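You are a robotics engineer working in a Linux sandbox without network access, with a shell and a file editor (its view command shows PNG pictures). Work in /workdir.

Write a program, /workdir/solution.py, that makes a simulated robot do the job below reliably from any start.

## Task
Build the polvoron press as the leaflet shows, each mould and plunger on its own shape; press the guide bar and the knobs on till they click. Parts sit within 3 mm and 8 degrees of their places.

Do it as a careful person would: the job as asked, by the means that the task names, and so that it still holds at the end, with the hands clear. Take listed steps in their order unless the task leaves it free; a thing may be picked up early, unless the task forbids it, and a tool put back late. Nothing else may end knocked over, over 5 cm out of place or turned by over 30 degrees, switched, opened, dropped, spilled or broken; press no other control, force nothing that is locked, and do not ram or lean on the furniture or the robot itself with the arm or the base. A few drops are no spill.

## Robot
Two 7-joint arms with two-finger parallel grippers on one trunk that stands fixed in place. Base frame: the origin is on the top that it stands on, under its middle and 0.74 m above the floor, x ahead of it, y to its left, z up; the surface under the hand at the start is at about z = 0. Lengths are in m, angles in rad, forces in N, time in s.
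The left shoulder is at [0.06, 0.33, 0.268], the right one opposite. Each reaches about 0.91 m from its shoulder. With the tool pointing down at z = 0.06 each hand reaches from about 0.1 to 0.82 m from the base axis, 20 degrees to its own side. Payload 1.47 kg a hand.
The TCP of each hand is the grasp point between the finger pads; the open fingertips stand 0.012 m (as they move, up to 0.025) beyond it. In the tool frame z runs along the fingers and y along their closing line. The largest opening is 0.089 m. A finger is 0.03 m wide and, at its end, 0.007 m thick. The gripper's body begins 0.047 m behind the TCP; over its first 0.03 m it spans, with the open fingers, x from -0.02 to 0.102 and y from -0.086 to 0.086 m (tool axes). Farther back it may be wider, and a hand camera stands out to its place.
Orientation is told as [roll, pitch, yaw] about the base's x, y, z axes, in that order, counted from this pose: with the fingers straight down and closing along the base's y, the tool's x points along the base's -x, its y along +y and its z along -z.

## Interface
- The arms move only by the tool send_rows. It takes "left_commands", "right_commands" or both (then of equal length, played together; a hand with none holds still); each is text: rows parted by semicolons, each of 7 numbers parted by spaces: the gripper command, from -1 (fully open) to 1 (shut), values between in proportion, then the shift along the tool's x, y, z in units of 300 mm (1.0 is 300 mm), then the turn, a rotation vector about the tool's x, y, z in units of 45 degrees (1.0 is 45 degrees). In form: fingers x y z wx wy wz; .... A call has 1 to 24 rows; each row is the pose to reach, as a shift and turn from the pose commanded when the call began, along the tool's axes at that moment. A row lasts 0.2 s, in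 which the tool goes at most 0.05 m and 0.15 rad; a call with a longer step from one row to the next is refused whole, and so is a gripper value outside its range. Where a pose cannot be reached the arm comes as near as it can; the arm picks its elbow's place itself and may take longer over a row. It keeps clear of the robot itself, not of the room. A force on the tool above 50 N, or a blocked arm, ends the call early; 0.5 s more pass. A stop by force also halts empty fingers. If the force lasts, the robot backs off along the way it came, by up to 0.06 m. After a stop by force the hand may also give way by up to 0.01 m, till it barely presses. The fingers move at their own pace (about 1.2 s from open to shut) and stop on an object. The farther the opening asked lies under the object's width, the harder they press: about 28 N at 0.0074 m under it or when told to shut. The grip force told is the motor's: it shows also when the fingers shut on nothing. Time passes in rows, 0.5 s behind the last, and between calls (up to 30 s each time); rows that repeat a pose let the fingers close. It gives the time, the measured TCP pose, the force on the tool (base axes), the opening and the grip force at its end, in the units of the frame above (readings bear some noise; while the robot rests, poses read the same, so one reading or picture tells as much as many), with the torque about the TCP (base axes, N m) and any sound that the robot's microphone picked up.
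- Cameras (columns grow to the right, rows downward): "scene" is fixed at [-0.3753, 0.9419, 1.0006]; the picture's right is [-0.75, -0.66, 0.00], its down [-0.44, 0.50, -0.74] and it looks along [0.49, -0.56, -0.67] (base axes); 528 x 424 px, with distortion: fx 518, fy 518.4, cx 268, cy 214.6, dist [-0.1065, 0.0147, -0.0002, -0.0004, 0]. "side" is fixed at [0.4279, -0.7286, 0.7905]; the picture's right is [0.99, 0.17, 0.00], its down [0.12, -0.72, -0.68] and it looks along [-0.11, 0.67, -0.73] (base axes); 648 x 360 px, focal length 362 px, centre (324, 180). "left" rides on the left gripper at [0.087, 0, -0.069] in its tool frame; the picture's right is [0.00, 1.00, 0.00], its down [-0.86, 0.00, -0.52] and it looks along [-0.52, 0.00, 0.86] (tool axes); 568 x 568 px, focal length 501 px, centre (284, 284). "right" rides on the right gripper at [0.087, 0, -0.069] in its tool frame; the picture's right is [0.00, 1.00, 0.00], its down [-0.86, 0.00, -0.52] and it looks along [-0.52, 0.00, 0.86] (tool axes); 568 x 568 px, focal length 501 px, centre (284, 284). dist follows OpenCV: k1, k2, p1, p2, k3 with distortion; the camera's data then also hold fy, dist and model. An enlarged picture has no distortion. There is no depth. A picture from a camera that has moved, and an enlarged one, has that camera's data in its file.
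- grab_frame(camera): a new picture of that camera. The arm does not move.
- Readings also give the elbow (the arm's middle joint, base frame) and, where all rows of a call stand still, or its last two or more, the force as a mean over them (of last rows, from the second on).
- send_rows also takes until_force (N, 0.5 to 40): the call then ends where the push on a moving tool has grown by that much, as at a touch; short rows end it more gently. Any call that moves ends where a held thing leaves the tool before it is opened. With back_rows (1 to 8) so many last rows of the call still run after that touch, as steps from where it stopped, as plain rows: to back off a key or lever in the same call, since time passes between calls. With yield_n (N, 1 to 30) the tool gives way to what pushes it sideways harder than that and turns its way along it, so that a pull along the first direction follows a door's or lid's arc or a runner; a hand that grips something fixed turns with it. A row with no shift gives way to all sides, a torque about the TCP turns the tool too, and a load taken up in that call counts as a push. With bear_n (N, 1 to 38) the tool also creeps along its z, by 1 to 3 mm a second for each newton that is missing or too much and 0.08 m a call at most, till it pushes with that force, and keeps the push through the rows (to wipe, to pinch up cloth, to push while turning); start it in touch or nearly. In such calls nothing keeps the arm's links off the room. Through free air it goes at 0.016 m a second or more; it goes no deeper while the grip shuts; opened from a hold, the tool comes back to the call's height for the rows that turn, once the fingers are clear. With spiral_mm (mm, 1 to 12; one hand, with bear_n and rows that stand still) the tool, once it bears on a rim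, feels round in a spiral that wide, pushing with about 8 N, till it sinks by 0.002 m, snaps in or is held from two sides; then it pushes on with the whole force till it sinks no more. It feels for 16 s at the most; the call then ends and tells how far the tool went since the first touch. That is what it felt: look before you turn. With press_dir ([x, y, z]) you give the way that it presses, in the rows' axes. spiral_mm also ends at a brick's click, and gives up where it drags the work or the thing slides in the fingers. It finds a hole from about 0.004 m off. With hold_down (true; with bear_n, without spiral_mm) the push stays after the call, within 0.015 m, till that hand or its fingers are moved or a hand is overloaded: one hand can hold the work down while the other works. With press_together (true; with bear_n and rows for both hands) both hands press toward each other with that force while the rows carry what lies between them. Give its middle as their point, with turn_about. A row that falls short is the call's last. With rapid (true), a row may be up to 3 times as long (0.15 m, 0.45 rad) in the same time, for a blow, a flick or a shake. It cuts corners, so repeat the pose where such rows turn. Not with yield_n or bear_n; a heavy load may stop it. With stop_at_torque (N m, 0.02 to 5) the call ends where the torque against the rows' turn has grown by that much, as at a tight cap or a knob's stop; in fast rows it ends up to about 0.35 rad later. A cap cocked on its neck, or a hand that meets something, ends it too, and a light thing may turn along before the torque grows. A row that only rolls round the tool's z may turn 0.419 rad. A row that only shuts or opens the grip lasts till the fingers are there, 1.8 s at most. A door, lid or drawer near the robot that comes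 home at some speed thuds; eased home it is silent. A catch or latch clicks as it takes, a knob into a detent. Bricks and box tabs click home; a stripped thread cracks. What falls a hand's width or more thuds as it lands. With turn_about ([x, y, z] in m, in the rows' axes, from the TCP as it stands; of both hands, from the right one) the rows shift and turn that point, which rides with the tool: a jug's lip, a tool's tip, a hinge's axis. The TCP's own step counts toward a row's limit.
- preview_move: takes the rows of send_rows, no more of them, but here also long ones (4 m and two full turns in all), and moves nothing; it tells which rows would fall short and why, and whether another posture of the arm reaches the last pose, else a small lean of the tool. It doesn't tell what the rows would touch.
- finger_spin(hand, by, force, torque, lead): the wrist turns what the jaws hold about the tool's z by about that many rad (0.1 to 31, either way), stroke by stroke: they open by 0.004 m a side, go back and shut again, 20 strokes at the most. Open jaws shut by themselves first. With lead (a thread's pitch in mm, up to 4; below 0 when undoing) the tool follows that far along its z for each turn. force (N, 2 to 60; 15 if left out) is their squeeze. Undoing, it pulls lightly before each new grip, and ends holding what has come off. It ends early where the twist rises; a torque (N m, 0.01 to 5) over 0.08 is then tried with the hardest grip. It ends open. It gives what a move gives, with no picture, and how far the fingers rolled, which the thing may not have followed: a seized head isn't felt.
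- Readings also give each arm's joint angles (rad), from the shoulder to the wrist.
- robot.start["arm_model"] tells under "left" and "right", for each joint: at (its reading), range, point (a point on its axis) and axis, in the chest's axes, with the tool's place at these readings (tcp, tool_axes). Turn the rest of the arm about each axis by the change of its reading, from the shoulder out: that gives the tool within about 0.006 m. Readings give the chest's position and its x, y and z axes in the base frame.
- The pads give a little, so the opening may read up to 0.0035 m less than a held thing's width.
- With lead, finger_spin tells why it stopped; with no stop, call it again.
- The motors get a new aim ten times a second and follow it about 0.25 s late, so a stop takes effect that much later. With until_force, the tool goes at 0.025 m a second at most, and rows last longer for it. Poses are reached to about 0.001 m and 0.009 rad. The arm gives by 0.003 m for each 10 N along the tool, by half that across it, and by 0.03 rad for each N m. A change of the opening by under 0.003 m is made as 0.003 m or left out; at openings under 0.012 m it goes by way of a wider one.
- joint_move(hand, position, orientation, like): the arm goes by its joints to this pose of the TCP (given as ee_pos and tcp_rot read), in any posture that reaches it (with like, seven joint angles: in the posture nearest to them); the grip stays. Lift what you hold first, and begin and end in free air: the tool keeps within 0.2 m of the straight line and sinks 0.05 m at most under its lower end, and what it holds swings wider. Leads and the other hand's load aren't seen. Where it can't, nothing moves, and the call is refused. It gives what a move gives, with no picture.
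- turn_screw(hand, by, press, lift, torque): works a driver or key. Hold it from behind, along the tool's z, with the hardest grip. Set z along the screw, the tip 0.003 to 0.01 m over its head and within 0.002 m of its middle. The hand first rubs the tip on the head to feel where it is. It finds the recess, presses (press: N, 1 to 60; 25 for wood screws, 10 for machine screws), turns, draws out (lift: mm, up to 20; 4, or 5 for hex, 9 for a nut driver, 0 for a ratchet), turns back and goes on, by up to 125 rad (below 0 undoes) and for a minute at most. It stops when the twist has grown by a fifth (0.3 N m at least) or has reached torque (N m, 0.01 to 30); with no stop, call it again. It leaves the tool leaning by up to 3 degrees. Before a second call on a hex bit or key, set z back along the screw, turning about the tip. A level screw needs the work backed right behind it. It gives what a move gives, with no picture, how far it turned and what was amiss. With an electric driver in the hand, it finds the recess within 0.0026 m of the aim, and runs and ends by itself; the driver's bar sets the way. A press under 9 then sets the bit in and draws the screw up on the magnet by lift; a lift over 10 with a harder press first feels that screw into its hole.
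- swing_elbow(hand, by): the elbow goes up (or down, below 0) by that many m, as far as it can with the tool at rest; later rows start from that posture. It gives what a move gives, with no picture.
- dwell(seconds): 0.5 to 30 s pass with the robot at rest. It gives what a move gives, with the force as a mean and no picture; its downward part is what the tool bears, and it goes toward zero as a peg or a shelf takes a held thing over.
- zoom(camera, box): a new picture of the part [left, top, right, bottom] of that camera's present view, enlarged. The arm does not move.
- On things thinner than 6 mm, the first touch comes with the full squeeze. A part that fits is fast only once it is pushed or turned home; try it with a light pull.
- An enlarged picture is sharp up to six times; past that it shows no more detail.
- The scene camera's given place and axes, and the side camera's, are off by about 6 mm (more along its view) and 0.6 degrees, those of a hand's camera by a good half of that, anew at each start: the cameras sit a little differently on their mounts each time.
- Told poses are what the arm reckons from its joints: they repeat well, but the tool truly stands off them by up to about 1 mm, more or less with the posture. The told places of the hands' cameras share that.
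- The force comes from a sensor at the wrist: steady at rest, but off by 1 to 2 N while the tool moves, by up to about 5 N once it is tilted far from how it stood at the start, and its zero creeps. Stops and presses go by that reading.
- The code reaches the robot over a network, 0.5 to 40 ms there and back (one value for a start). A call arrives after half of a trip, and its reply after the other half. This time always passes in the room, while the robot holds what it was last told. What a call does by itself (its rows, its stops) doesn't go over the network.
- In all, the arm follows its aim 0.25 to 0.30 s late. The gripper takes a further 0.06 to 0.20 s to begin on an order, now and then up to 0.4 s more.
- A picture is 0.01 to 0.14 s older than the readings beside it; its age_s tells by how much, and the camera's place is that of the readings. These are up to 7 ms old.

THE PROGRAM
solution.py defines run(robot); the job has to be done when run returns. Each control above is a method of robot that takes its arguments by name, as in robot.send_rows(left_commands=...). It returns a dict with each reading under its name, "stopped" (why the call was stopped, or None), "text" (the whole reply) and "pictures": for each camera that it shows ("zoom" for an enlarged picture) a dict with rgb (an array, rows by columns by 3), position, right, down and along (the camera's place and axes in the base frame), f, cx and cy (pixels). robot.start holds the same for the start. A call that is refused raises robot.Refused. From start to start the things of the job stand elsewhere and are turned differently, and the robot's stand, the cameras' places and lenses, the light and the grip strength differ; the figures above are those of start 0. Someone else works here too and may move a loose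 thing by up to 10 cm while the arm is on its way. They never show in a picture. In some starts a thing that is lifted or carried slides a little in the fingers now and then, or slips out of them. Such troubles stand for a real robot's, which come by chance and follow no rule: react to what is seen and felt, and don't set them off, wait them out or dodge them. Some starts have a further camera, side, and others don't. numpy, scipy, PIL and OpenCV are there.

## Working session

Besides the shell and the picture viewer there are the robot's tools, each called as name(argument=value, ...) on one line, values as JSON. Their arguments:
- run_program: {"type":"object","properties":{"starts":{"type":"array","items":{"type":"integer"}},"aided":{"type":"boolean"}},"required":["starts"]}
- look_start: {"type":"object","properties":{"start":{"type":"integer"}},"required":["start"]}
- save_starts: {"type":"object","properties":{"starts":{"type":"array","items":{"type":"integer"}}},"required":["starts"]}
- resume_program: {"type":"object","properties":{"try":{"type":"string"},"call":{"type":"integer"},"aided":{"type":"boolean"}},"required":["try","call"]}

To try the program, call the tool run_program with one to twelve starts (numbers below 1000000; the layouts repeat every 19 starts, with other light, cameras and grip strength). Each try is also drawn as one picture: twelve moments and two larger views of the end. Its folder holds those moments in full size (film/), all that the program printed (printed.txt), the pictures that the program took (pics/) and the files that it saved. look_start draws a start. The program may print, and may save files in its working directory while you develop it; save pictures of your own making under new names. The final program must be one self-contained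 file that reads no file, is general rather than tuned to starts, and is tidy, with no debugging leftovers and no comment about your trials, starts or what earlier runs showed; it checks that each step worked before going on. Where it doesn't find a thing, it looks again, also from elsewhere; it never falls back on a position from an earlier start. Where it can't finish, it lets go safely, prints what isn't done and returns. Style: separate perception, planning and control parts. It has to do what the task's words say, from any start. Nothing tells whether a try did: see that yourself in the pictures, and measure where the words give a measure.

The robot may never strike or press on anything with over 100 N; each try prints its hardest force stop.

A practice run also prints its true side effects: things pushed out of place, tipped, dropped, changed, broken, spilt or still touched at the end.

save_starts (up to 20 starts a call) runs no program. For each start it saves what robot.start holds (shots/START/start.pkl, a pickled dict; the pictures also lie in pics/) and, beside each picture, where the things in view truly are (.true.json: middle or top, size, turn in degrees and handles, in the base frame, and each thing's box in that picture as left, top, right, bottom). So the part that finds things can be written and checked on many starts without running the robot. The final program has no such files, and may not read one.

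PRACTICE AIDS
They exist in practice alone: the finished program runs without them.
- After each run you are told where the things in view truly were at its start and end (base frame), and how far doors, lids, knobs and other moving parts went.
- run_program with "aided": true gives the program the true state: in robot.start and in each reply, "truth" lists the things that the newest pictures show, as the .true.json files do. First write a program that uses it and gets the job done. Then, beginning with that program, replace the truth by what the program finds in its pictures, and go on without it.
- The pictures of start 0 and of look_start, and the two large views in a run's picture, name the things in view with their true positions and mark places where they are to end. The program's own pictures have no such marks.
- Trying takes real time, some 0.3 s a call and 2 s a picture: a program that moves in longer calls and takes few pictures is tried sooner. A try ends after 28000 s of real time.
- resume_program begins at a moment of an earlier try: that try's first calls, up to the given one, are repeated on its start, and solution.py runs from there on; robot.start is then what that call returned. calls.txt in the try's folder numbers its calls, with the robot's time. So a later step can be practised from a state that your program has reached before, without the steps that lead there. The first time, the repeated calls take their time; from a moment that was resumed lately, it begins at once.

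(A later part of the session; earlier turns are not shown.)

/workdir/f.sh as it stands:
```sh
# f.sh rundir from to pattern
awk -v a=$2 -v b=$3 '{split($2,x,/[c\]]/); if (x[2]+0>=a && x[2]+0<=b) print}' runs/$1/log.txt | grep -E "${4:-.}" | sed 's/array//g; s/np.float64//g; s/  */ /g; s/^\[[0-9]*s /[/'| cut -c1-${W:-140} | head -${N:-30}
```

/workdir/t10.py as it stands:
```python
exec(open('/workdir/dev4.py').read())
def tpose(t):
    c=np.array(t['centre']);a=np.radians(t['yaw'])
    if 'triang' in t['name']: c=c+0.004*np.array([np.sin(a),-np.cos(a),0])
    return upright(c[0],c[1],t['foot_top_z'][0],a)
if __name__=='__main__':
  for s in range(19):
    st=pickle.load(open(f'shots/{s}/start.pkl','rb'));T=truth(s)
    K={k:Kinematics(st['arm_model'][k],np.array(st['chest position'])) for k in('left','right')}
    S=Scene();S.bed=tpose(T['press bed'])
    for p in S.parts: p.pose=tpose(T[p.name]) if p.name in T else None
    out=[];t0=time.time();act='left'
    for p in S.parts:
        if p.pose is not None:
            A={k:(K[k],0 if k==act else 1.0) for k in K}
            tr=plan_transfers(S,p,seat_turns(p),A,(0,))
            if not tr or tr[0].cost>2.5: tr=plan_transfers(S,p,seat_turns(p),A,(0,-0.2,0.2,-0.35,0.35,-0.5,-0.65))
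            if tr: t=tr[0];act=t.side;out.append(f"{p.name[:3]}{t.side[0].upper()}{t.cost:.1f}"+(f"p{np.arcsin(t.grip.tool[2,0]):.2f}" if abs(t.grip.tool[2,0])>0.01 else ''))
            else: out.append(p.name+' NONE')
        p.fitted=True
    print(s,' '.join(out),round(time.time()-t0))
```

```bash
cd /workdir && cat src/d2_finding.py src/d3_scene.py src/b2_kit.py
```

```text
TABLE_AREA = np.array([[-0.05, -0.8], [0.62, 0.8]])


class TopView:
    """A view redrawn as from straight above on a level plane, in which outlines are sought."""

    def __init__(self, view, z, blockers=(), size=MM):
        corners = view.on_plane(view.size * np.array([[0, 0], [0, 1], [1, 0], [1, 1]]), z)[:, :2]
        low, high = np.maximum(corners.min(0), TABLE_AREA[0]), np.minimum(corners.max(0), TABLE_AREA[1])
        self.z, self.size, self.origin = z, size, low
        x, y = np.meshgrid(*(np.arange(a, max(b, a + 8 * size), size) for a, b in zip(low, high)))
        points = np.dstack([x, y, np.full(x.shape, z)])
        level = int(np.clip(np.round(np.log2(0.6 * size / view.pixel_size(points.mean((0, 1))))), 0, 3))
        tone = cv2.remap(view.tone(level), view.project(points).astype(np.float32), None, cv2.INTER_LINEAR,
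                         borderMode=cv2.BORDER_REPLICATE)
        coarse = points[::4, ::4]
        shown = view.shows(coarse.reshape(-1, 3), blockers).reshape(coarse.shape[:2])
        shown = np.kron(shown, np.ones((4, 4), np.float32))[:x.shape[0], :x.shape[1], None]
        self.field = cv2.GaussianBlur(edge_directions(tone) * shown, (0, 0), 0.7)

    def matches(self, outline, period, count, least):
        """The places (merit, x, y, yaw) where an outline, given by its points and normals, stands out most."""
        points, normals = outline
        half = int(np.linalg.norm(points, axis=1).max() / self.size) + 2
        yaws = np.arange(0, period - 0.01, np.radians(7.5)) if period else [0.0]
        merits = []
        for yaw in yaws:
            rotation = turn(UP * yaw)[:2, :2]
            columns, rows = np.round(points @ rotation.T / self.size).astype(int).T + half
            kernel = np.zeros((2 * half + 1, 2 * half + 1, 2), np.float32)
            np.add.at(kernel, (rows, columns), doubled(normals @ rotation.T) / len(points))
            merits.append(sum(cv2.filter2D(self.field[..., c], -1, kernel[..., c], borderType=cv2.BORDER_CONSTANT)
                              for c in (0, 1)))
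        merit, best = np.max(merits, 0), np.argmax(merits, 0)
        rows, columns = np.nonzero((merit >= cv2.dilate(merit, np.ones((half, half)))) & (merit > least))
        found = [(merit[r, c], *(self.origin + np.array([c, r]) * self.size), yaws[best[r, c]])
                 for r, c in zip(rows, columns)]
        return sorted(found, reverse=True)[:count]


def outline_from_above(model, place):
    """The points and normals of the model's edges as they show from straight above, as many across as along x."""
    eye = carry(inverse(place), UP * 10)
    points, tangents, _ = model.edges(eye)
    keep = ~model.hides(points, eye)
    points, normals = carry(place, points[keep])[:, :2], unit(np.cross(tangents[keep] @ place[:3, :3].T, UP))[:, :2]
    across = np.abs(normals[:, 0]) > 0.7
    chosen = np.r_[np.resize(np.flatnonzero(across), 100), np.resize(np.flatnonzero(~across), 100)]
    return points[chosen], normals[chosen]


def edge_merit(view, model, place):
    """A quick measure of how well the picture's edges run along the model's."""
    points, normals, weights = visible_edges(view, model, place, ())
    if len(points) < 6:
        return 0.0
    size = float(np.median(view.pixel_size(points)))
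    field = view.direction_field(int(np.clip(np.round(np.log2(0.5 * MM / size)), 0, 3)), max(0.7, 0.8 * MM / size))
    found = cv2.remap(field, view.project(points)[None].astype(np.float32), None, cv2.INTER_LINEAR)[0]
    return float((found * doubled(normals)).sum(1) @ weights / (weights.sum() + 0.25 * model.weights.sum()))


def spanning(a, b, p, q, z):
    """The upright pose that brings a thing's spots a and b (along its x) onto p and q, if they are as far apart."""
    gap = np.subtract(q, p)
    if abs(np.linalg.norm(gap) / (b[0] - a[0]) - 1) > 0.08:
        return []
    return [upright(*np.add(p, q) / 2, z, np.arctan2(gap[1], gap[0])) @ upright(*-np.add(a, b) / 2, 0)]


HUES = {"red": 5, "yellow": 40, "green": 115, "blue": 222, "purple": 290}


def colour_at(view, place, radius):
    """The name of the colour that the view shows on a level disc, or None where it is grey or hidden."""
    rings = np.vstack([circle(share * radius).outline(0, 12)[0] for share in (0.35, 0.7)])
    points = carry(place, np.c_[rings, np.zeros(len(rings))])
    points = points[view.shows(points)]
    if len(points) < 8:
        return None
    hue, saturation, _ = colorsys.rgb_to_hsv(*np.maximum(np.median(view.colours(points), 0), 1))
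    return min(HUES, key=lambda name: abs(wrap(360 * hue - HUES[name], 360))) if saturation > 0.15 else None


def is_hole(view, place, radius):
    """Whether the view is darker within the radius of a place than in a ring around that."""
    ring = np.c_[circle(radius).outline(0, 12)[0], np.zeros(12)]
    inside, around = (np.median(view.colours(carry(place, share * ring)), 0) for share in (0.5, 1.75))
    return inside.max() < 0.8 * around.max()


def likeliest(view, model, places, spread, count=3):
    """The best fit among the few places whose edges agree most with the view."""
    places = sorted(places, key=lambda place: -edge_merit(view, model, place))[:count]
    fits = [refine(model, place, [view], spread, reach=3 * MM, axes=place[:3, :3]) for place in places]
    return max(fits, key=lambda fit: edge_merit(view, model, fit.pose), default=None)


def find_bed(view, model):
    """The bed's pose, found by its row of coloured dots; None if the view does not show it."""
    places = []
    for _, x, y, _ in TopView(view, PLATE_Z).matches(circle(DOT_RADIUS).outline(0, 96), 0, 25, 0.3):
        places.append((x, y, colour_at(view, upright(x, y, PLATE_Z), DOT_RADIUS)))
    guesses = []
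    for a, b in itertools.combinations(STATIONS, 2):
        for (*p, first), (*q, second) in itertools.permutations(places, 2):
            if (first, second) == (a.colour, b.colour):
                guesses += spanning((a.x, DOT_Y), (b.x, DOT_Y), p, q, 0.0)
    fit = likeliest(view, model, guesses, [5 * MM, 5 * MM, 3 * MM, 1e-3, 1e-3, 0.05])
    if fit and sum(colour_at(view, fit.pose @ upright(s.x, DOT_Y, PLATE_Z), DOT_RADIUS) == s.colour
                   for s in STATIONS) >= 3 and edge_merit(view, model, fit.pose) > 0.25:
        return fit.pose
    return None


def find_bar(view, model, taken):
    """The guide bar's pose, found by its row of holes on spots not taken; None if the view does not show it."""
    holes = [(x, y) for _, x, y, _ in TopView(view, 22 * MM).matches(circle(5 * MM).outline(0, 96), 0, 24, 0.45)
             if is_hole(view, upright(x, y, 22 * MM), 5 * MM) and not taken(x, y)]
    guesses = [guess for p, q in itertools.combinations(holes, 2) for a, b in zip(STATIONS, STATIONS[1:])
               for guess in spanning((a.x, 0), (b.x, 0), p, q, 22 * MM - BAR_HEIGHT)]
    fit = likeliest(view, model, guesses, [6 * MM, 6 * MM, 10 * MM, 0.03, 0.08, 0.05], 4)
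    return fit.pose if fit and edge_merit(view, model, fit.pose) > 0.38 else None


def calibrate(model, bed, views):
    """Fits the camera's mount and the bed's place together; gives both, and the share of edges that agree."""
    loose = [5 * MM, 5 * MM, 4 * MM, 0.005, 0.005, 0.02]
    places = [best_fit(model, [bed], view, 14 * MM, loose, tries=2).pose for view in views]
    spread = np.array([10 * MM, 10 * MM, 0.1 * MM, 1e-3, 1e-3, 0.03, *[3 * MM] * 3, *[0.006] * 3])
    values, first_bed, first_mount = np.zeros(12), bed, inverse(views[0].tool) @ views[0].camera
    for reach, tolerance in np.array([(1, 30), (2, 3), (1.2, 1.2), (0.7, 0.7), (0.5, 0.5)]) * MM:
        matches, slopes = [], []
        for view, place in zip(views, places):
            match = EdgeMatch.make(view, model, place, (), reach)
            if match:
                moves = carry(bed @ inverse(place), match.points) - match.points
                match.misses = match.misses + (match.gradients * moves).sum(1)
                matches.append(match)
                slopes.append(np.c_[match.slopes(bed), -match.slopes(view.camera)])
        values = values + solve_twists(matches, slopes, values, spread, tolerance)
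        bed, mount = first_bed @ twist(values[:6]), first_mount @ twist(values[6:])
        places = [bed] * len(views)
        for view in views:
            view.camera = view.tool @ mount
    return mount, bed, sum(m.agreement().sum() for m in matches) / max(sum(m.weights.sum() for m in matches), 1)
STANDING = np.array([4 * MM, 4 * MM, 3 * MM, 1e-3, 1e-3, 0.15])
LEANING = np.array([4 * MM, 4 * MM, 6 * MM, 0.04, 0.08, 0.05])
TOPPLED = np.array([5 * MM, 5 * MM, 4 * MM, 0.12, 0.12, 0.12])
FALLEN_AT_REST = np.array([4 * MM, 4 * MM, 0.5 * MM, 0.02, 0.02, 0.06])
IN_HAND = np.array([3 * MM, 3 * MM, 1.5 * MM, 0.05, 0.015, 0.05])
BED_AT_REST = np.array([2 * MM, 2 * MM, 0.7 * MM, 1e-3, 1e-3, 0.004])


@dataclass(frozen=True)
class Room:
    """The space in which the hands move freely, and which opens out with height. Furniture may stand beyond it."""
    right: float = -0.38
    left: float = 0.38
    far: float = 0.51

    def overhang(self, points):
        """How far the points stand out of it."""
        x, y, z = np.atleast_2d(points).T
        return max((x - self.far - 0.6 * z).max(), self.right - y.min(), y.max() - self.left)


def variations(part, guess, roll_step, tips):
    """The guess, also tipped either way by each rotation vector and, given a step, rolled about the part's axis."""
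    rolls = np.arange(0, part.period, roll_step) if roll_step and part.period else [0]
    return [turned_about(guess @ upright(0, 0, 0, roll), part.middle(guess), tip)
            for roll in rolls for tip in (np.zeros(3), *tips, *np.negative(tips))]


class Scene:
    """What is known of the bed and the parts. look(at, radius) is a camera's way to take a picture."""

    def __init__(self):
        self.parts, self.bed, self._assemblies = kit(), None, {}
        self.level_spots, self.room = [], Room()

    def loose(self):
        return [part for part in self.parts if not part.fitted]

    def missing(self):
        return [part for part in self.loose() if part.pose is None]

    def seat_of(self, part):
        return self.bed @ part.seat

    def assembly(self, without=None):
        """The bed with all that is fitted to it, as one model."""
        fitted = tuple(part for part in self.parts if part.fitted and part is not without)
        if fitted not in self._assemblies:
            self._assemblies[fitted] = functools.reduce(lambda m, p: m.include(p.model, p.seat), fitted, bed_model())
        return self._assemblies[fitted]

    def things(self, without=None):
        """(model, pose) of everything known on the table."""
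        things = [(p.model, p.pose) for p in self.loose() if p.pose is not None and p is not without]
        return things + ([(self.assembly(without), self.bed)] if self.bed is not None else [])

    def near(self, place, radius, without=None):
        """The things that come within radius of a place."""
        return [(model, at) for model, at in self.things(without)
                if np.linalg.norm(carry(at, model.skin)[:, :2] - place[:2, 3], axis=1).min() < radius]

    def widen_room(self):
        """Lets the hands go a little beyond where the bed and the parts are now seen to stand."""
        spots = np.array([part.pose[:3, 3] for part in self.parts if part.pose is not None]).reshape(-1, 3)
        sides = np.r_[self.room.right, self.room.left, self.bed[1, 3] + (-0.5, 0.5), spots[:, 1] - 0.15, spots[:, 1] + 0.15]
        self.room = Room(sides.min(), sides.max(), max([self.room.far, *spots[:, 0] + 0.04]))

    def on_bed(self, x, y):
        return self.bed is not None and (np.abs(carry(inverse(self.bed), [x, y, 0])[:2]) < (0.165, 0.058)).all()

    def taken(self, x, y):
        return self.on_bed(x, y) or any(
            np.hypot(*(p.pose[:2, 3] - (x, y))) < 22 * MM for p in self.loose() if p.pose is not None and p.kind is not BAR)

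    def seek_bed(self, look):
        bed = find_bed(look(), self.assembly())
        self.bed = self.bed if bed is None else bed
        return bed is not None

    def survey(self, look):
        """Seeks the missing parts in one whole picture, checks each find enlarged, and gives those still missing."""
        view = look()
        for kind in (MOULD, KNOB, PLUNGER, BAR):
            wanted = [part for part in self.missing() if part.kind is kind]
            if wanted and kind is BAR:
                self._seek_bar(view, look, wanted[0])
            elif wanted:
                self._seek_standing(view, look, wanted)
        return self.missing()

    def _seek_bar(self, view, look, bar):
        bar.pose = find_bar(view, bar.model, self.taken)
        if bar.pose is not None and not self.confirm(bar, look):
            bar.pose = None

    def _seek_standing(self, view, look, wanted):
        kind = wanted[0].kind
        top = TopView(view, kind.outline_z + 3 * MM)
        spots = [spot for shape in {part.shape for part in wanted}
                 for spot in top.matches(shape.outlines(kind.outline_grows), shape.period, 10, 0.62 if kind is MOULD else 0.42)]
        failed = []
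        for _, x, y, _ in sorted(spots, reverse=True):
            left = [part for part in wanted if part.pose is None]
            if kind is KNOB:
                left = [p for p in left if p.colour == colour_at(view, upright(x, y, 20 * MM), KNOB_RADIUS)]
            if left and len(failed) < 6 and not self.taken(x, y) and all(np.hypot(x - a, y - b) > 0.012 for a, b in failed):
                part, fit = self._identify(look(np.array([x, y, kind.height / 2]), 0.03 + kind.height / 3), x, y, left)
                if part in left and fit.good(0.72):
                    part.pose = fit.pose
                    self.level_spots.append(fit.pose[:3, 3])
                else:
                    failed.append((x, y))

    def _identify(self, view, x, y, wanted):
        """Which part stands at a spot: one of the wanted ones, or another that might be taken for them."""
        alike = [MOULD] if wanted[0].kind is MOULD else [PLUNGER]
        rivals = [part for part in self.parts if part.kind in alike]
        if wanted[0].kind is not MOULD:
            rivals.append(wanted[0] if wanted[0].kind is KNOB else self.parts[-1])
        fits = {part: self.fit_standing(part, view, upright(x, y, 3 * MM), 6 * MM, True) for part in rivals}
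        part = max(fits, key=lambda p: fits[p].rank)
        whole = view.shows(carry(fits[part].pose, part.model.skin)).mean() > 0.85
        log('    identify', part.name, round(fits[part].score, 2), whole, desc(fits[part].pose))  # dev
        return part if whole else None, fits[part]

    def fit_standing(self, part, view, guess, span, any_yaw=False):
        yaws = np.arange(0, part.period, 0.14) if any_yaw else np.array([0, -0.12, 0.12])
        starts = [guess @ upright(0, 0, 0, yaw) for yaw in (yaws if part.period else [0])]
        spread = STANDING if part.period else STANDING * [1, 1, 1, 1, 1, 1e-3]
< truncated lines 276-295 >
...       Gives the finds as (pose, enlarged view), the likeliest first."""
        def merit(fit):
            return fit.rank + fit.evenness - (0 if last is None else 1.5 * difference(last, fit.pose)[0])

        view, finds = look(), []
        rough = [best_fit(part.model, variations(part, guess, 0.4, [UP * 0.05]), view, 12 * MM, TOPPLED,
                          self.near(guess, 0.08, part), tries=3) for guess in self._resting_guesses(part, view)]
        for guess in sorted(rough, key=merit, reverse=True)[:4]:
            close = look(part.middle(guess.pose), part.span)
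            fit = self.fit_fallen(part, close, guess.pose)
            log('    sight', round(fit.score, 2), round(fit.evenness, 2), round(fit.rank, 2), desc(fit.pose))  # dev
            if fit.good() and fit.evenness > 0.45:
                finds.append((fit, close))
        return [(fit.pose, close) for fit, close in sorted(finds, key=lambda find: -merit(find[0]))]

    def settle(self, part, guess, views):
        """Measures a sighted part in views from several sides; tells whether they agree that it is there."""
        fit = self._triangulate(part, guess, views)
        if part.kind is KNOB:
            flipped = self._triangulate(part, turned_about(fit.pose, part.middle(fit.pose), np.pi * fit.pose[:3, 1]), views)
            top_up, top_down = sorted([fit, flipped], key=lambda fit: tilt_of(fit.pose))
            log('    ends', [(round(f.score, 2), round(f.rank, 2), desc(f.pose)) for f in (fit, flipped)])  # dev
            bore_up = is_hole(views[0], top_down.pose, KNOB_BORE_RADIUS)
            fit = best_of([fit, flipped]) if tilt_of(top_up.pose) > 0.8 else top_down if bore_up else top_up
        log('    settle', round(fit.score, 2), round(fit.evenness, 2), round(fit.rank, 2), len(views), desc(fit.pose))  # dev
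        for view in views: snap('settle', view, [(part.model, fit.pose)], [])  # dev
        if fit.good() and -6 * MM < part.lowest(fit.pose) < 0.05:
            part.pose = fit.pose
        return part.pose is not None

    def _triangulate(self, part, guess, views):
        """Fits the part in each view, puts it where the lines of sight cross, and refines it in all views together."""
        sights = [(view, fit) for view, fit in ((view, self.fit_fallen(part, view, guess)) for view in views)
                  if fit.good() and fit.evenness > 0.4]
        log('    sights', len(sights))  # dev
        if len(sights) < 2:
            return Fit(guess)
        middle, misses = crossing([view.camera[:3, 3] for view, _ in sights], [part.middle(fit.pose) for _, fit in sights])
        if np.abs(misses).max() > 4 * MM:
            return Fit(guess)
        views = [view.shifted(miss) for (view, _), miss in zip(sights, misses)]
        return best_of(refine(part.model, shifted(fit.pose, middle - part.middle(fit.pose)), views, TOPPLED,
                              self.near(guess, 0.08, part)) for _, fit in sights)

    def fit_fallen(self, part, view, guess):
        starts, blockers = variations(part, guess, 0.2, np.eye(3) * 0.17), self.near(guess, 0.08, part)
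        fit = best_fit(part.model, starts, view, 10 * MM, TOPPLED, blockers, tries=10, thorough=True)
        return at_best_depth(part.model, fit.pose, view, TOPPLED, blockers)

    def confirm(self, part, look):
        """Measures a loose part anew where it was last seen; tells whether it is there."""
        if part.kind is BAR:
            fit = self._fit_bar(part, look)
        elif tilt_of(part.pose) > 0.06 or part.pose[2, 3] > 12 * MM:
            view, starts = look(part.middle(part.pose), part.span), variations(part, part.pose, None, [UP * 0.06])
            fit = best_fit(part.model, starts, view, 10 * MM, FALLEN_AT_REST, self.near(part.pose, 0.08, part))
            snap('fallen', view, [(part.model, fit.pose)], [])  # dev
        else:
            view = look(part.pose[:3, 3] + UP * part.kind.height / 3, 0.035 + part.kind.height / 4)
            fit = self.fit_standing(part, view, upright(*part.pose[:2, 3], 2 * MM, yaw_of(part.pose)), 10 * MM)
            if part.colour and colour_at(view, pose(part.middle(fit.pose)), KNOB_RADIUS) not in (part.colour, None):
                fit.score = 0.0
        log('  confirm', round(fit.score, 2), desc(fit.pose))  # dev
        part.pose = fit.pose if fit.good() else part.pose
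        return fit.good()

    def _fit_bar(self, part, look):
        views = [look(carry(part.pose, [x, 0, BAR_HEIGHT]), 0.06) for x in (0, -0.11, 0.11)]
        blockers = self.near(part.pose, 0.2, part)
        start = best_fit(part.model, [part.pose], views[0], 10 * MM, LEANING, blockers, part.pose[:3, :3]).pose
        return refine(part.model, start, views, LEANING, blockers, 3 * MM, start[:3, :3])

    def fit_held(self, part, view, hold):
        """The part's pose in the base frame. It may have slid and tipped between the pads since it was held so."""
        axes, spread = np.roll(view.tool[:3, :3], 1, axis=1), IN_HAND * [1, 1, 1, 1 if part.period else 1e-3, 1, 1]
        blockers = [(self.assembly(part), self.bed)]
        fit = refine(part.model, view.tool @ hold, [view], spread, blockers, axes=axes)
        if fit.score > 0.93 and difference(fit.pose, view.tool @ hold)[0] < 2 * MM:
            return fit
        pads = view.tool @ pose((0, 0, fingertip_reach(view.opening) - 8 * MM))
        for yaws in [(0,), (-0.3, -0.15, 0.15, 0.3)][:2 if part.period else 1]:
            slides = [pose((0, 0, 4 * MM), turn([0, pitch, 0]) @ turn(UP * yaw))
                      for pitch in np.linspace(-0.24, 0.24, 9) for yaw in yaws]
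            starts = [pads @ slide @ inverse(pads) @ view.tool @ hold for slide in slides]
            slid = best_fit(part.model, starts, view, 13 * MM, spread, blockers, axes, tries=20, thorough=True)
            slid = at_best_depth(part.model, slid.pose, view, spread, blockers, axes)
            fit = slid if slid.rank > fit.rank + 0.03 else fit
            if fit.score > 0.88:
                break
        return fit

    def track_bed(self, views, blockers=(), without=None):
        """Measures the bed anew; tells whether it is still about where it was."""
        model, axes = self.assembly(without), self.bed[:3, :3]
        fit = refine(model, at_height(self.bed, 0), views, BED_AT_REST, blockers, axes=axes)
        if fit.score < 0.6:
            starts = [at_height(self.bed, 0) @ upright(0, 0, 0, yaw) for yaw in (0, -0.04, 0.04)]
            start = best_fit(model, starts, views[0], 15 * MM, BED_AT_REST * [2, 2, 1, 1, 1, 10], blockers, axes).pose
            fit = max(fit, refine(model, start, views, BED_AT_REST * [1, 1, 1, 1, 1, 5], blockers, axes=axes), key=lambda f: f.score)
        if fit.good(0.45):
            self.bed = upright(*fit.pose[:3, 3], yaw_of(fit.pose))
        return fit

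    def stem_offset(self, knob, look, blockers):
        """How far the top of the stem that takes the knob stands off its place."""
        place = self.bed @ at_height(knob.seat, BOSS_Z)
        view = look(carry(place, UP * 72 * MM), 0.02)
        fit = best_fit(stem_top_model(), [place], view, 3 * MM, [1.5 * MM, 1.5 * MM, 0.3 * MM, 1e-4, 1e-4, 1e-4], blockers)
        log('    stem', round(fit.score, 2), (fit.pose - place)[:3, 3] * 1000)  # dev
        return (fit.pose - place)[:3, 3] if fit.good(0.65) else np.zeros(3)

    def seating(self, part, seat, look):
        """The part as the camera sees it near the pose seat."""
        view = look(part.middle(seat), 0.06)
        spread = [2 * MM, 2 * MM, 3 * MM, 0.03, 0.03, 0.05 if part.period else 1e-4]
        blockers = [(self.assembly(part), self.bed)] if part.kind is PLUNGER else []
        starts = [shifted(seat, UP * rise) for rise in (0, 3 * MM, 6 * MM)]
        fit = refine(part.model, seat, [view], spread, blockers, axes=seat[:3, :3])
        if fit.score < 0.8:
            fit = max(fit, best_fit(part.model, starts, view, 5 * MM, spread, blockers, seat[:3, :3]), key=lambda f: f.score)
        log('  seated', round(fit.score, 2), round(fit.support), desc(inverse(seat) @ fit.pose))  # dev
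        snap('seated', view, [(part.model, fit.pose)], [])  # dev
        return fit
PLATE_Z, BOSS_Z, SHOULDER_Z, POST_Z, POST_X = 20 * MM, 24.8 * MM, 68.6 * MM, 109 * MM, 140 * MM
MOULD_HEIGHT, MOULD_WALL = 24 * MM, 3.5 * MM
HEAD_HEIGHT, PLUNGER_HEIGHT, STEM_RADIUS = 9.4 * MM, 78.1 * MM, 4 * MM
COLLAR_Z, COLLAR_RADIUS = 38.8 * MM, 6.48 * MM
BAR_HALF_LENGTH, BAR_HALF_WIDTH, BAR_HEIGHT = 151 * MM, 13 * MM, 12 * MM
KNOB_RADIUS, KNOB_HEIGHT, KNOB_BORE_RADIUS, KNOB_BORE_DEPTH = 11.85 * MM, 18 * MM, 4.2 * MM, 9.5 * MM
DOT_Y, DOT_RADIUS = -36 * MM, 5.92 * MM


@dataclass(frozen=True)
class Station:
    """One of the five places along the bed: its raised shape and the colour of its dot and knob."""
    x: float
    shape: Shape
    colour: str


STATIONS = (
    Station(-104 * MM, Shape("round", 0, 15.6 * MM), "red"),
    Station(-52 * MM, Shape("square", 4, 14.06 * MM, 3.65 * MM), "blue"),
    Station(0.0, Shape("oval", 0, 12.6 * MM, long_radius=20.6 * MM), "yellow"),
    Station(52 * MM, Shape("triangular", 3, 11.6 * MM, 3.64 * MM, -np.pi / 2), "green"),
    Station(104 * MM, Shape("six-sided", 6, 15.07 * MM, 2.9 * MM), "purple"),
)


def bed_model():
    model = Model().rectangle(152 * MM, 45.7 * MM, PLATE_Z, 8 * MM, 0.2)
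    model.box((-157 * MM, -50 * MM, 0), (157 * MM, 50 * MM, PLATE_Z - 0.5 * MM), 20 * MM)
    for station in STATIONS:
        at, shape = (station.x, 0), station.shape
        model.loop(circle(DOT_RADIUS), PLATE_Z, at=(station.x, DOT_Y), count=20)
        model.loop(shape, BOSS_Z, -1.36 * MM, at, 36).loop(shape, PLATE_Z, 0, at, 36, 0.5)
        model.prism(shape, PLATE_Z, BOSS_Z - 1.4 * MM, 0, at)
    for at in ((-POST_X, 0), (POST_X, 0)):
        model.column(circle(8 * MM), PLATE_Z, SHOULDER_Z, at=at, weight=0.5)
        model.column(circle(4 * MM), SHOULDER_Z, POST_Z - 3.3 * MM, at=at, weight=0.5)
        model.loop(circle(8 * MM), SHOULDER_Z, at=at, count=16, weight=0.5)
    return model


def mould_model(shape):
    model = Model().loop(shape, MOULD_HEIGHT, MOULD_WALL).loop(shape, MOULD_HEIGHT, 1.3 * MM)
    return model.loop(shape, 0, MOULD_WALL, count=32, weight=0.4).column(shape, 0, MOULD_HEIGHT, MOULD_WALL, weight=0.7)


def plunger_model(shape):
    model = Model().loop(shape, HEAD_HEIGHT, -0.18 * MM, count=64).loop(shape, 1.3 * MM, -0.18 * MM, weight=0.3)
    model.loop(shape, 0, -1.5 * MM, weight=0.3).prism(shape, 0, HEAD_HEIGHT, -0.18 * MM)
    collar, stem = circle(COLLAR_RADIUS), circle(STEM_RADIUS)
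    model.column(collar, HEAD_HEIGHT, COLLAR_Z, weight=0.7).column(stem, 41 * MM, 75.8 * MM, weight=0.7)
    model.loop(collar, HEAD_HEIGHT, count=16, weight=0.3).loop(collar, COLLAR_Z, count=16, weight=0.3)
    return model.loop(stem, 75.8 * MM, count=12, weight=0.5).loop(circle(2.53 * MM), PLUNGER_HEIGHT, count=12, weight=0.7)


def stem_top_model():
    stem = circle(STEM_RADIUS)
    model = Model().column(stem, 60 * MM, 75.8 * MM).loop(stem, 75.8 * MM, count=16, weight=0.5)
    return model.loop(circle(2.53 * MM), PLUNGER_HEIGHT, count=20)


def bar_model():
    model = Model().rectangle(BAR_HALF_LENGTH, BAR_HALF_WIDTH, BAR_HEIGHT, 5 * MM)
    model.rectangle(BAR_HALF_LENGTH, BAR_HALF_WIDTH, 0, 10 * MM, 0.2)
    for x, radius in [(s.x, 5.05 * MM) for s in STATIONS] + [(-POST_X, 4.55 * MM), (POST_X, 4.55 * MM)]:
        model.loop(circle(radius), BAR_HEIGHT, at=(x, 0), count=20)
    return model.box((-BAR_HALF_LENGTH, -BAR_HALF_WIDTH, 0), (BAR_HALF_LENGTH, BAR_HALF_WIDTH, BAR_HEIGHT))


def knob_model():
    side = circle(KNOB_RADIUS)
    model = Model().column(side, 0, KNOB_HEIGHT - 4 * MM, fillet=4 * MM).loop(side, 0).loop(side, 9.0 * MM, count=24, weight=0.3)
    return model.loop(circle(KNOB_BORE_RADIUS), 0, count=24)


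@dataclass(frozen=True)
class Kind:
    """What the parts of one kind share. Heights count from a part's underside."""
    name: str
    outline_z: float        # where the outline that shows best from above lies
    outline_grows: tuple    # how far that outline stands out from the part's shape
    height: float
    fingertip_z: float      # how far down the fingertips reach when they grip it
    entry: float            # how far above its seat it first meets what takes it
    clicks: bool = False
    waist: tuple = ()       # from where to where it is gripped once it has toppled
    droop: float = 0.0      # how far its top points down when it lies on its side


MOULD = Kind("mould", MOULD_HEIGHT, (MOULD_WALL, 1.0 * MM), MOULD_HEIGHT, 8 * MM, BOSS_Z - PLATE_Z,
             waist=(1 * MM, 23 * MM))
PLUNGER = Kind("plunger", HEAD_HEIGHT, (-0.18 * MM,), PLUNGER_HEIGHT, 24 * MM, PLATE_Z + MOULD_HEIGHT - BOSS_Z,
               waist=(HEAD_HEIGHT, COLLAR_Z), droop=0.12)
BAR = Kind("bar", BAR_HEIGHT, (0.0,), BAR_HEIGHT, -4 * MM, POST_Z - SHOULDER_Z, True)
KNOB = Kind("knob", 16 * MM, (0.0,), KNOB_HEIGHT, 3.5 * MM, KNOB_BORE_DEPTH, True, (0.5 * MM, 15 * MM))


@dataclass(eq=False)
class Part:
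    """A part, its seat in the bed's frame, and where it was last seen (None while it is missing)."""
    name: str
    kind: Kind
    model: Model
    shape: Shape
    seat: np.ndarray
    colour: str = ""
    pose: np.ndarray = None
    fitted: bool = False

    @property
    def period(self):
        return np.pi if self.kind is BAR else self.shape.period

    @property
    def span(self):
        """The radius of a picture that shows it whole, however it lies."""
        return 0.02 + self.kind.height / 2

    @property
    def on_side(self):
        """Its rotation when it lies on its side with its top toward x."""
        return turn([0, np.pi / 2 + self.kind.droop, 0]) @ turn(-UP * self.shape.first_side)

    def middle(self, place):
        return carry(place, UP * self.kind.height / 2)

    def lowest(self, place):
        return carry(place, self.model.skin)[:, 2].min()

    def resting(self, rotation, spot):
        """The pose in which it rests on a level spot with this rotation."""
        place = pose(rotation=rotation)
        return shifted(place, np.subtract(spot, [*self.middle(place)[:2], self.lowest(place)]))


def kit():
    """All parts in the leaflet's order. The oval and the six-sided one lead, while the fingers have room beside them."""
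    stations = [STATIONS[i] for i in (2, 4, 0, 3, 1)]
    moulds = [Part(f"{s.shape.name} mould", MOULD, mould_model(s.shape), s.shape, upright(s.x, 0, PLATE_Z))
              for s in stations]
    plungers = [Part(f"{s.shape.name} plunger", PLUNGER, plunger_model(s.shape), s.shape, upright(s.x, 0, BOSS_Z))
                for s in stations]
    bar = Part("guide bar", BAR, bar_model(), circle(5.05 * MM), upright(0, 0, SHOULDER_Z))
    knobs = [Part(f"{s.colour} knob", KNOB, knob_model(), circle(KNOB_RADIUS),
                  upright(s.x, 0, BOSS_Z + PLUNGER_HEIGHT - KNOB_BORE_DEPTH), s.colour) for s in stations]
    return [*moulds, *plungers, bar, *knobs]
```

```bash
cd /workdir && sed -n 122,152p src/d3_scene.py; cat devtail.py | head -80; cat dev4.py | head -50; cat ed.py
```

```text
        whole = view.shows(carry(fits[part].pose, part.model.skin)).mean() > 0.85
        log('    identify', part.name, round(fits[part].score, 2), whole, desc(fits[part].pose))  # dev
        return part if whole else None, fits[part]

    def fit_standing(self, part, view, guess, span, any_yaw=False):
        yaws = np.arange(0, part.period, 0.14) if any_yaw else np.array([0, -0.12, 0.12])
        starts = [guess @ upright(0, 0, 0, yaw) for yaw in (yaws if part.period else [0])]
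        spread = STANDING if part.period else STANDING * [1, 1, 1, 1, 1, 1e-3]
        return best_fit(part.model, starts, view, span, spread, self.near(guess, 0.06, part), tries=4)

    def _resting_guesses(self, part, view):
        """Rough poses in which the part may stand or lie, on the table or on the bed."""
        rests = [(np.eye(3), part.period), (part.on_side, 2 * np.pi)] + [(FINGERS_DOWN, 0)] * (part.kind is KNOB)
        for (rotation, period), level in itertools.product(rests, (3 * MM, BOSS_Z)):
            place = part.resting(rotation, UP * level)
            outline, height = outline_from_above(part.model, place), part.middle(place)[2]
            if stands(place):
                outline, height = part.shape.outlines(part.kind.outline_grows), level + part.kind.outline_z + 3 * MM
            spots = [(x, y, yaw) for _, x, y, yaw in TopView(view, height, self.things(part)).matches(outline, period, 80, 0.15)
                     if (self.on_bed(x, y) if level == BOSS_Z else not self.taken(x, y))
                     and self.room.overhang([x, y, 0.1]) < -0.02
                     and (not part.colour or colour_at(view, upright(x, y, height), KNOB_RADIUS) == part.colour)]
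            for x, y, yaw in spots[:14 if period > np.pi else 4]:
                yield from (upright(x, y, 0, yaw + flip) @ place for flip in ((0, np.pi) if period > np.pi else (0,)))

    def sight(self, part, look, last):
        """Seeks a part that may also lean, or lie on its side or its top, the likelier the nearer to its last pose.
        Gives the finds as (pose, enlarged view), the likeliest first."""
        def merit(fit):
            return fit.rank + fit.evenness - (0 if last is None else 1.5 * difference(last, fit.pose)[0])



# ---- development hooks ----
import pickle, time
np.set_printoptions(precision=2, suppress=True, linewidth=200)
_log = open('log.txt', 'w'); _state = {'t': 0, 'n': 0, 'calls': 0}
def log(*a): print(f"[{_state['t']:.0f}s c{_state['calls']}]", *a, file=_log, flush=True)
def desc(P): return '(%.1f %.1f %.1f y%.1f t%.1f)' % (*(P[:3, 3] * 1000), np.degrees(yaw_of(P)), np.degrees(tilt_of(P)))
def snap(name, v, items, others):
    _state['n'] += 1; name = f"v{_state['n']:03d}_{name}"
    cv2.imwrite(name + '.png', v.rgb[:, :, ::-1])
    pickle.dump(dict(tool=v.tool, camera=v.camera, opening=v.opening, f=v.focal, c=v.centre, extra=[P for _, P in items + others]), open(name + '.pkl', 'wb'))
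    im = v.rgb[:, :, ::-1].copy()
    for group, colour, blockers in ((items, (0, 255, 0), ()), (others, (255, 255, 0), items)):
        for M, P in group:
            for u in v.project(visible_edges(v, M, P, blockers)[0]): cv2.circle(im, tuple(np.round(u * 16).astype(int)), 16, colour, -1, cv2.LINE_AA, 4)
    cv2.imwrite(name + '_d.jpg', im)
_seen = {}; _hands = {}; _truth = {}
class Spy:
    def __init__(s, r): s.r = r; s.start = r.start; s.Refused = r.Refused; s.known = set(r.start) | {'truth'}
    def __getattr__(s, n):
        f = getattr(s.r, n)
        def g(**k):
            try: r = f(**k)
            except s.r.Refused as e: log('REFUSED', n, e); raise
            _state['t'] = r.get('time_s', _state['t']); _state['calls'] += 1
            for t in r.get('truth') or []:
                _truth[t['name']] = (np.array(t.get('centre', [0, 0, 0])) * 1000, t.get('tilt'), _state['calls'])
                m = np.array(t.get('centre', [0, 0, 0])); old = _seen.get(t['name'], m); _seen[t['name']] = m
                if np.linalg.norm(m - old) > 0.003 and min(np.linalg.norm(m - r.get(h + '_ee_pos', _hands.get(h, [9, 9, 9]))) for h in ('left', 'right')) > 0.06: log('   MOVED', t['name'], old * 1000, m * 1000, 'tilt', t.get('tilt'))
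            _hands.update({h: r[h + '_ee_pos'] for h in ('left', 'right') if h + '_ee_pos' in r})
            if r.get('stopped'): log('   stop', n, str(r['stopped'])[:110])
            if n not in ('zoom', 'grab_frame'):
                ex = {a: b for a, b in r.items() if a not in s.known and 'allow' not in a and 'mean force' not in a and 'changed by as much' not in str(b)}
                if ex: log('   *', n, str(ex)[:400])
            return r
        return g
def experiment(*a): pass
_run = run
def run(robot): _run(Spy(robot))
import pickle,time,sys,glob,json
for _f in sorted(glob.glob('/workdir/src/*.py')): exec(compile(open(_f).read(),_f,'exec'))
np.set_printoptions(precision=3,suppress=True,linewidth=170)
def draw(v,items,blockers=()):
    im=v.rgb[:,:,::-1].copy()
    for M,P in items:
        for u in v.project(visible_edges(v,M,P,blockers)[0]): cv2.circle(im,tuple(np.round(u*16).astype(int)),14,(0,255,0),-1,cv2.LINE_AA,4)
    return im
def desc(P): return f'{np.round(P[:3,3]*1000,2)} yaw {np.degrees(yaw_of(P)):.2f} tilt {np.degrees(tilt_of(P)):.2f}'
def saveview(name,v,extra=None):
    cv2.imwrite(name+'.png',v.rgb[:,:,::-1])
    pickle.dump(dict(tool=v.tool,camera=v.camera,opening=v.opening,f=v.focal,c=v.centre,extra=extra),open(name+'.pkl','wb'))
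def loadview(name):
    d=pickle.load(open(name+'.pkl','rb'))
    v=View(dict(rgb=cv2.imread(name+'.png')[:,:,::-1],f=d['f'],cx=d['c'][0]+0.5,cy=d['c'][1]+0.5),d['tool'],inverse(d['tool'])@d['camera'],d['opening']);v.extra=d['extra']
    return v
def truth(s):
    out={}
    for f in glob.glob(f'/workdir/shots/{s%19}/**/*.true.json',recursive=True):
        d=json.load(open(f))
        for t in (d if isinstance(d,list) else d.get('things',d)): out[t['name']]=t
    return out

def log(*a): pass
def snap(*a): pass
def sub(f,a,b):
    f='/workdir/src/'+f; s=open(f).read(); assert s.count(a)==1,(f,a,s.count(a)); open(f,'w').write(s.replace(a,b))
def span(f,a,b,new):
    f='/workdir/src/'+f; s=open(f).read(); i=s.index(a); j=s.index(b,i+1) if b else len(s); open(f,'w').write(s[:i]+new+s[j:])
```

```bash
cd /workdir && grep -nE "plan|SETBACK|room|fitted" runs/017_start48/log.txt | sed 's/array//g; s/np.float64//g; s/  */ /g' | cut -c1-170 | tail -32
```

```text
303:[745s c593] plan green knob left 3.1 (298.9 189.9 6.8 y0.0 t0.0) -75.0 -110.0 pitch [0. 0.] (276.5 -220.5 92.3 y-34.6 t0.0)
318:[787s c624] fitted green knob True
319:[787s c624] plan blue knob left 4.47 (85.4 196.9 4.1 y0.0 t0.0) 105.0 -154.0 pitch [-0.5 -0.5] (379.9 -230.1 92.8 y100.6 t0.0)
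334:[826s c655] fitted blue knob True
335:[826s c655] plan purple knob right 59.52 (354.9 187.9 4.9 y-30.4 t1.9) 45.0 -4.0 pitch [0.02 0. ] (224.3 -218.5 93.5 y-79.2 t0.0)
336:[831s c657] plan purple knob right 62.61 (354.9 187.9 4.9 y-30.4 t1.9) -120.0 -154.0 pitch [-0.22 -0.2 ] (224.3 -218.5 93.5 y-64.2 t0.0)
337:[831s c657] plan purple knob right 63.8 (354.9 187.9 4.9 y-30.4 t1.9) 150.0 131.0 pitch [0.02 0. ] (224.3 -218.5 93.5 y-49.2 t0.0)
338:[831s c657] SETBACK purple knob the hand did not get to it
347:[850s c674] plan purple knob right 67.72 (356.0 190.0 3.9 y3.5 t9.7) -42.0 -49.0 pitch [0.03 0. ] (224.3 -218.5 93.5 y-4.2 t0.0)
348:[856s c675] plan purple knob right 69.0 (356.0 190.0 3.9 y3.5 t9.7) 49.0 -4.0 pitch [-0.17 0. ] (224.3 -218.5 93.5 y-49.2 t0.0)
349:[856s c675] plan purple knob right 72.28 (356.0 190.0 3.9 y3.5 t9.7) 138.0 131.0 pitch [-0.03 0. ] (224.3 -218.5 93.5 y-4.2 t0.0)
350:[856s c675] SETBACK purple knob the hand did not get to it
359:[875s c692] plan purple knob right 75.63 (355.0 187.9 4.4 y-15.6 t1.9) -121.0 -154.0 pitch [-0.22 -0.2 ] (224.3 -218.5 93.5 y-49.2 t0.0)
360:[882s c693] plan purple knob right 78.7 (355.0 187.9 4.4 y-15.6 t1.9) -31.0 -49.0 pitch [-0.03 0. ] (224.3 -218.5 93.5 y-34.2 t0.0)
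361:[882s c693] plan purple knob right 80.62 (355.0 187.9 4.4 y-15.6 t1.9) 59.0 -4.0 pitch [0.02 0. ] (224.3 -218.5 93.5 y-79.2 t0.0)
362:[882s c693] SETBACK purple knob the hand did not get to it
371:[901s c710] plan purple knob right 85.49 (355.0 187.6 4.5 y5.2 t4.0) 140.0 131.0 pitch [0.06 0. ] (224.3 -218.5 93.5 y-4.2 t0.0)
372:[906s c711] plan purple knob right 85.51 (355.0 187.6 4.5 y5.2 t4.0) -130.0 -154.0 pitch [-0.24 -0.2 ] (224.3 -218.5 93.5 y-19.2 t0.0)
373:[906s c711] plan purple knob right 89.65 (355.0 187.6 4.5 y5.2 t4.0) -40.0 -49.0 pitch [-0.06 0. ] (224.3 -218.5 93.5 y-4.2 t0.0)
374:[906s c711] SETBACK purple knob the hand did not get to it
383:[926s c728] plan purple knob right 92.24 (354.8 188.1 4.7 y-6.6 t2.0) 53.0 -4.0 pitch [0.03 0. ] (224.3 -218.5 93.5 y-64.2 t0.0)
384:[933s c729] plan purple knob right 95.35 (354.8 188.1 4.7 y-6.6 t2.0) 143.0 131.0 pitch [0.02 0. ] (224.3 -218.5 93.5 y-19.2 t0.0)
385:[933s c729] plan purple knob right 96.47 (354.8 188.1 4.7 y-6.6 t2.0) -127.0 -154.0 pitch [-0.23 -0.2 ] (224.3 -218.5 93.5 y-34.2 t0.0)
386:[933s c729] SETBACK purple knob the hand did not get to it
395:[953s c746] plan purple knob right 101.48 (354.9 187.9 4.3 y-7.3 t2.0) -37.0 -49.0 pitch [-0.03 0. ] (224.3 -218.5 93.5 y-19.2 t0.0)
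396:[961s c747] plan purple knob right 101.94 (354.9 187.9 4.3 y-7.3 t2.0) 53.0 -4.0 pitch [0.02 0. ] (224.3 -218.5 93.5 y-64.2 t0.0)
397:[961s c747] plan purple knob right 106.2 (354.9 187.9 4.3 y-7.3 t2.0) 143.0 131.0 pitch [0.03 0. ] (224.3 -218.5 93.5 y-19.2 t0.0)
398:[961s c747] SETBACK purple knob the hand did not get to it
407:[981s c764] plan purple knob right 108.27 (354.9 188.2 4.3 y-7.6 t2.4) -128.0 -154.0 pitch [-0.24 -0.2 ] (224.3 -218.5 93.5 y-34.2 t0.0)
408:[988s c765] plan purple knob right 111.24 (354.9 188.2 4.3 y-7.6 t2.4) -38.0 -49.0 pitch [-0.02 0. ] (224.3 -218.5 93.5 y-19.2 t0.0)
409:[988s c765] plan purple knob right 112.75 (354.9 188.2 4.3 y-7.6 t2.4) 52.0 -4.0 pitch [0.04 0. ] (224.3 -218.5 93.5 y-64.2 t0.0)
410:[988s c765] SETBACK purple knob the hand did not get to it
```

```bash
cd /workdir && grep -nE "plan|SETBACK|room|settle|calibrated" runs/017_start92/log.txt | sed 's/array//g; s/np.float64//g; s/  */ /g' | cut -c1-170 | (head -3; echo; tail -8); cat t18.py | head -50; cat src/c_kinematics.py | sed -n 1,87p | grep -nE "def |\"\"\""; cat src/b3_hand.py
```

```text
1:[26s c21] calibrated right 8 0.92 (299.0 -112.8 0.2 y148.6 t0.1) (3.0 3.5 -2.1 y0.8 t0.6)
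2:[46s c38] calibrated left 8 0.96 (298.6 -113.6 0.7 y148.8 t0.1) (0.1 -0.1 0.8 y-0.0 t0.1)
23:[80s c74] room Room(right=(-0.661436268192076), left=(0.43911197167635696), far=(0.5369767576679997))

exec(open('/workdir/t10.py').read().split("if __name__")[0])
import random
random.seed(int(sys.argv[1]))
for s in random.sample(range(19),5):
    st=pickle.load(open(f'shots/{s}/start.pkl','rb'));T=truth(s)
    K={k:Kinematics(st['arm_model'][k],np.array(st['chest position'])) for k in('left','right')}
    out=[]
    for name,top in (('oval plunger',0),('round plunger',0),('square plunger',0),('red knob',0),('green knob',1),('oval mould',0),('triangular mould',0)):
        S=Scene();S.bed=tpose(T['press bed'])
        for p in S.parts: p.pose=tpose(T[p.name]) if p.name in T else None
        S.widen_room();S.level_spots=[p.pose[:3,3].copy() for p in S.parts if p.pose is not None and p.kind is not BAR]
        part=next(p for p in S.parts if p.name==name)
        if part.pose is None: continue
        for p in S.parts:
            if p is part: break
            p.fitted=True
        yaw=random.uniform(0,6.28);part.pose=part.resting(FINGERS_DOWN if top else turn(UP*yaw)@part.on_side,part.pose[:3,3])
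        o=name[:2]+name.split()[1][0]+':'
        for i in range(4):
            tr=Planner(S,part,K,'left',[]).next_move()
            if not tr: o+='NONE';break
            part.pose=tr.place;o+=('S' if stands(tr.place) else 'L')+f'{tr.cost:.0f}'
            if stands(tr.place): break
        out.append(o)
    print(s,*out)
2:    """The postures of one arm that reach a tool pose, listed by the angle of the last joint."""
4:    def __init__(self, model, chest_position):
13:    def _turns(self, joint, angles):
17:    def _angle(axis, start, end):
18:        """The turn about axis that takes start toward end."""
23:    def _cone_meeting(a, cos_a, b, cos_b, side):
24:        """The unit vector with the given cosines to a and b, on one side of their plane."""
32:    def solve(self, tool, last_angles):
33:        """All postures within the joints' ranges, one in each row."""
53:        def triad(u, v):
72:    def _links(self, posture):
73:        """A point on each joint's axis, and the tool's pose."""
80:    def tool_at(self, posture):
83:    def limbs(self, posture):
84:        """Points along the middle of the arm, from the shoulder out to the fingers and the camera."""
FULL_OPENING, PAD_HALF_WIDTH = 88.7 * MM, 15 * MM
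CAMERA_TILT = np.arcsin(0.517)
CAMERA_MOUNT = pose((87 * MM, 0, -69.4 * MM), turn([0, -CAMERA_TILT, 0]) @ turn(UP * np.pi / 2))


def fingertip_reach(opening):
    """How far the fingertips stand beyond the TCP; they swing forward as they close."""
    sideways = 35 * MM - (FULL_OPENING - opening) / 2
    return np.sqrt((54.7 * MM) ** 2 - sideways ** 2) - 30 * MM


def hand_boxes(opening):
    """The hand as boxes (low corner, high corner) in the tool's frame: pads, their backs, knuckles, then the rest."""
    gap, tip = opening / 2 / MM, fingertip_reach(opening) / MM
    finger = np.array([[(-15, gap, tip - 40), (15, gap + 7, tip)],
                       [(-9, gap, tip - 45), (9, gap + 13, tip - 9)],
                       [(-14, gap, tip - 56), (14, gap + 26, tip - 42)]])
    links = 53 + 0.84 * gap
    body = [[(-14, -links, -85), (14, links, tip - 54)],
            [(-21, -52, -65), (31, 52, -47)],
            [(-27, -54, -90), (34, 54, -62)],
            [(-58, -54, -150), (40, 54, -82)],
            [(-42, -42, -260), (42, 42, -150)],
            [(74, -14, -100), (112, 14, -64)],
            [(40, -7, -128), (90, 7, -86)]]
    fingers = np.stack([finger, np.sort(finger * [1, -1, 1], axis=1)], 1).reshape(-1, 2, 3)
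    return np.vstack([fingers, body]) * MM


def hand_corners(opening):
    """The corners of the hand's boxes, but for the fingers."""
    boxes = hand_boxes(opening)[6:]
    return np.concatenate([np.c_[boxes[:, a, 0], boxes[:, b, 1], boxes[:, c, 2]]
                           for a, b, c in itertools.product((0, 1), repeat=3)])


@functools.lru_cache(maxsize=64)
def finger_model(opening):
    """The two fingers as solids in the tool's frame."""
    model = Model()
    for low, high in hand_boxes(opening)[:6]:
        model.box(low, high)
    return model
```

```bash
cd /workdir && grep -nE "plan|SETBACK|settle" runs/017_start92/log.txt | sed 's/array//g; s/np.float64//g; s/  */ /g' | cut -c1-150 | sed -n 7,16p; ls runs/017_start92/ | grep -E "settle.*jpg" | head -4; cat t10.py | head -20
```

```text
77:[226s c189] plan triangular mould left 3.35 (254.6 172.5 4.1 y137.2 t0.1) 137.0 149.0 pitch [-0.2 -0.2] (254.3 -86.7 20.8 y148.8 t0.0)
90:[260s c216] plan square mould left 1.17 (361.1 118.8 4.3 y69.3 t0.0) 69.0 -31.0 pitch [-0. 0.] (343.3 -140.6 20.6 y-31.0 t0.0)
104:[295s c245] plan oval plunger right 3.25 (245.7 -383.9 1.3 y82.3 t0.0) 157.0 -136.0 pitch [-0.2 -0.2] (299.3 -113.8 25.6 y148.7 t0.0)
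118:[335s c275] plan six-sided plunger right 0.76 (357.3 -321.6 5.8 y41.9 t0.0) -93.0 -47.0 pitch [0. 0.] (211.1 -60.4 25.4 y88.5 t0.0)
132:[369s c304] plan round plunger right 3.19 (224.8 -269.0 1.6 y0.0 t0.1) -150.0 -47.0 pitch [-0.2 -0.2] (388.3 -167.5 25.1 y103.5 t0.0)
140:[391s c318] SETBACK round plunger it slipped out of the fingers
146:[416s c336] settle 0.8 0.75 0.58 3 (207.2 -251.6 15.6 y114.2 t99.7)
147:[416s c336] SETBACK round plunger there is no way to take it
153:[438s c353] settle 0.81 0.79 0.61 3 (206.7 -251.9 16.3 y118.9 t99.2)
154:[438s c353] SETBACK round plunger there is no way to take it
v012_settle_d.jpg
v013_settle_d.jpg
v014_settle_d.jpg
v028_settle_d.jpg
exec(open('/workdir/dev4.py').read())
def tpose(t):
    c=np.array(t['centre']);a=np.radians(t['yaw'])
    if 'triang' in t['name']: c=c+0.004*np.array([np.sin(a),-np.cos(a),0])
    return upright(c[0],c[1],t['foot_top_z'][0],a)
if __name__=='__main__':
  for s in range(19):
    st=pickle.load(open(f'shots/{s}/start.pkl','rb'));T=truth(s)
    K={k:Kinematics(st['arm_model'][k],np.array(st['chest position'])) for k in('left','right')}
    S=Scene();S.bed=tpose(T['press bed'])
    for p in S.parts: p.pose=tpose(T[p.name]) if p.name in T else None
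    out=[];t0=time.time();act='left'
    for p in S.parts:
        if p.pose is not None:
            A={k:(K[k],0 if k==act else 1.0) for k in K}
            tr=plan_transfers(S,p,seat_turns(p),A,(0,))
            if not tr or tr[0].cost>2.5: tr=plan_transfers(S,p,seat_turns(p),A,(0,-0.2,0.2,-0.35,0.35,-0.5,-0.65))
            if tr: t=tr[0];act=t.side;out.append(f"{p.name[:3]}{t.side[0].upper()}{t.cost:.1f}"+(f"p{np.arcsin(t.grip.tool[2,0]):.2f}" if abs(t.grip.tool[2,0])>0.01 else ''))
            else: out.append(p.name+' NONE')
        p.fitted=True
```

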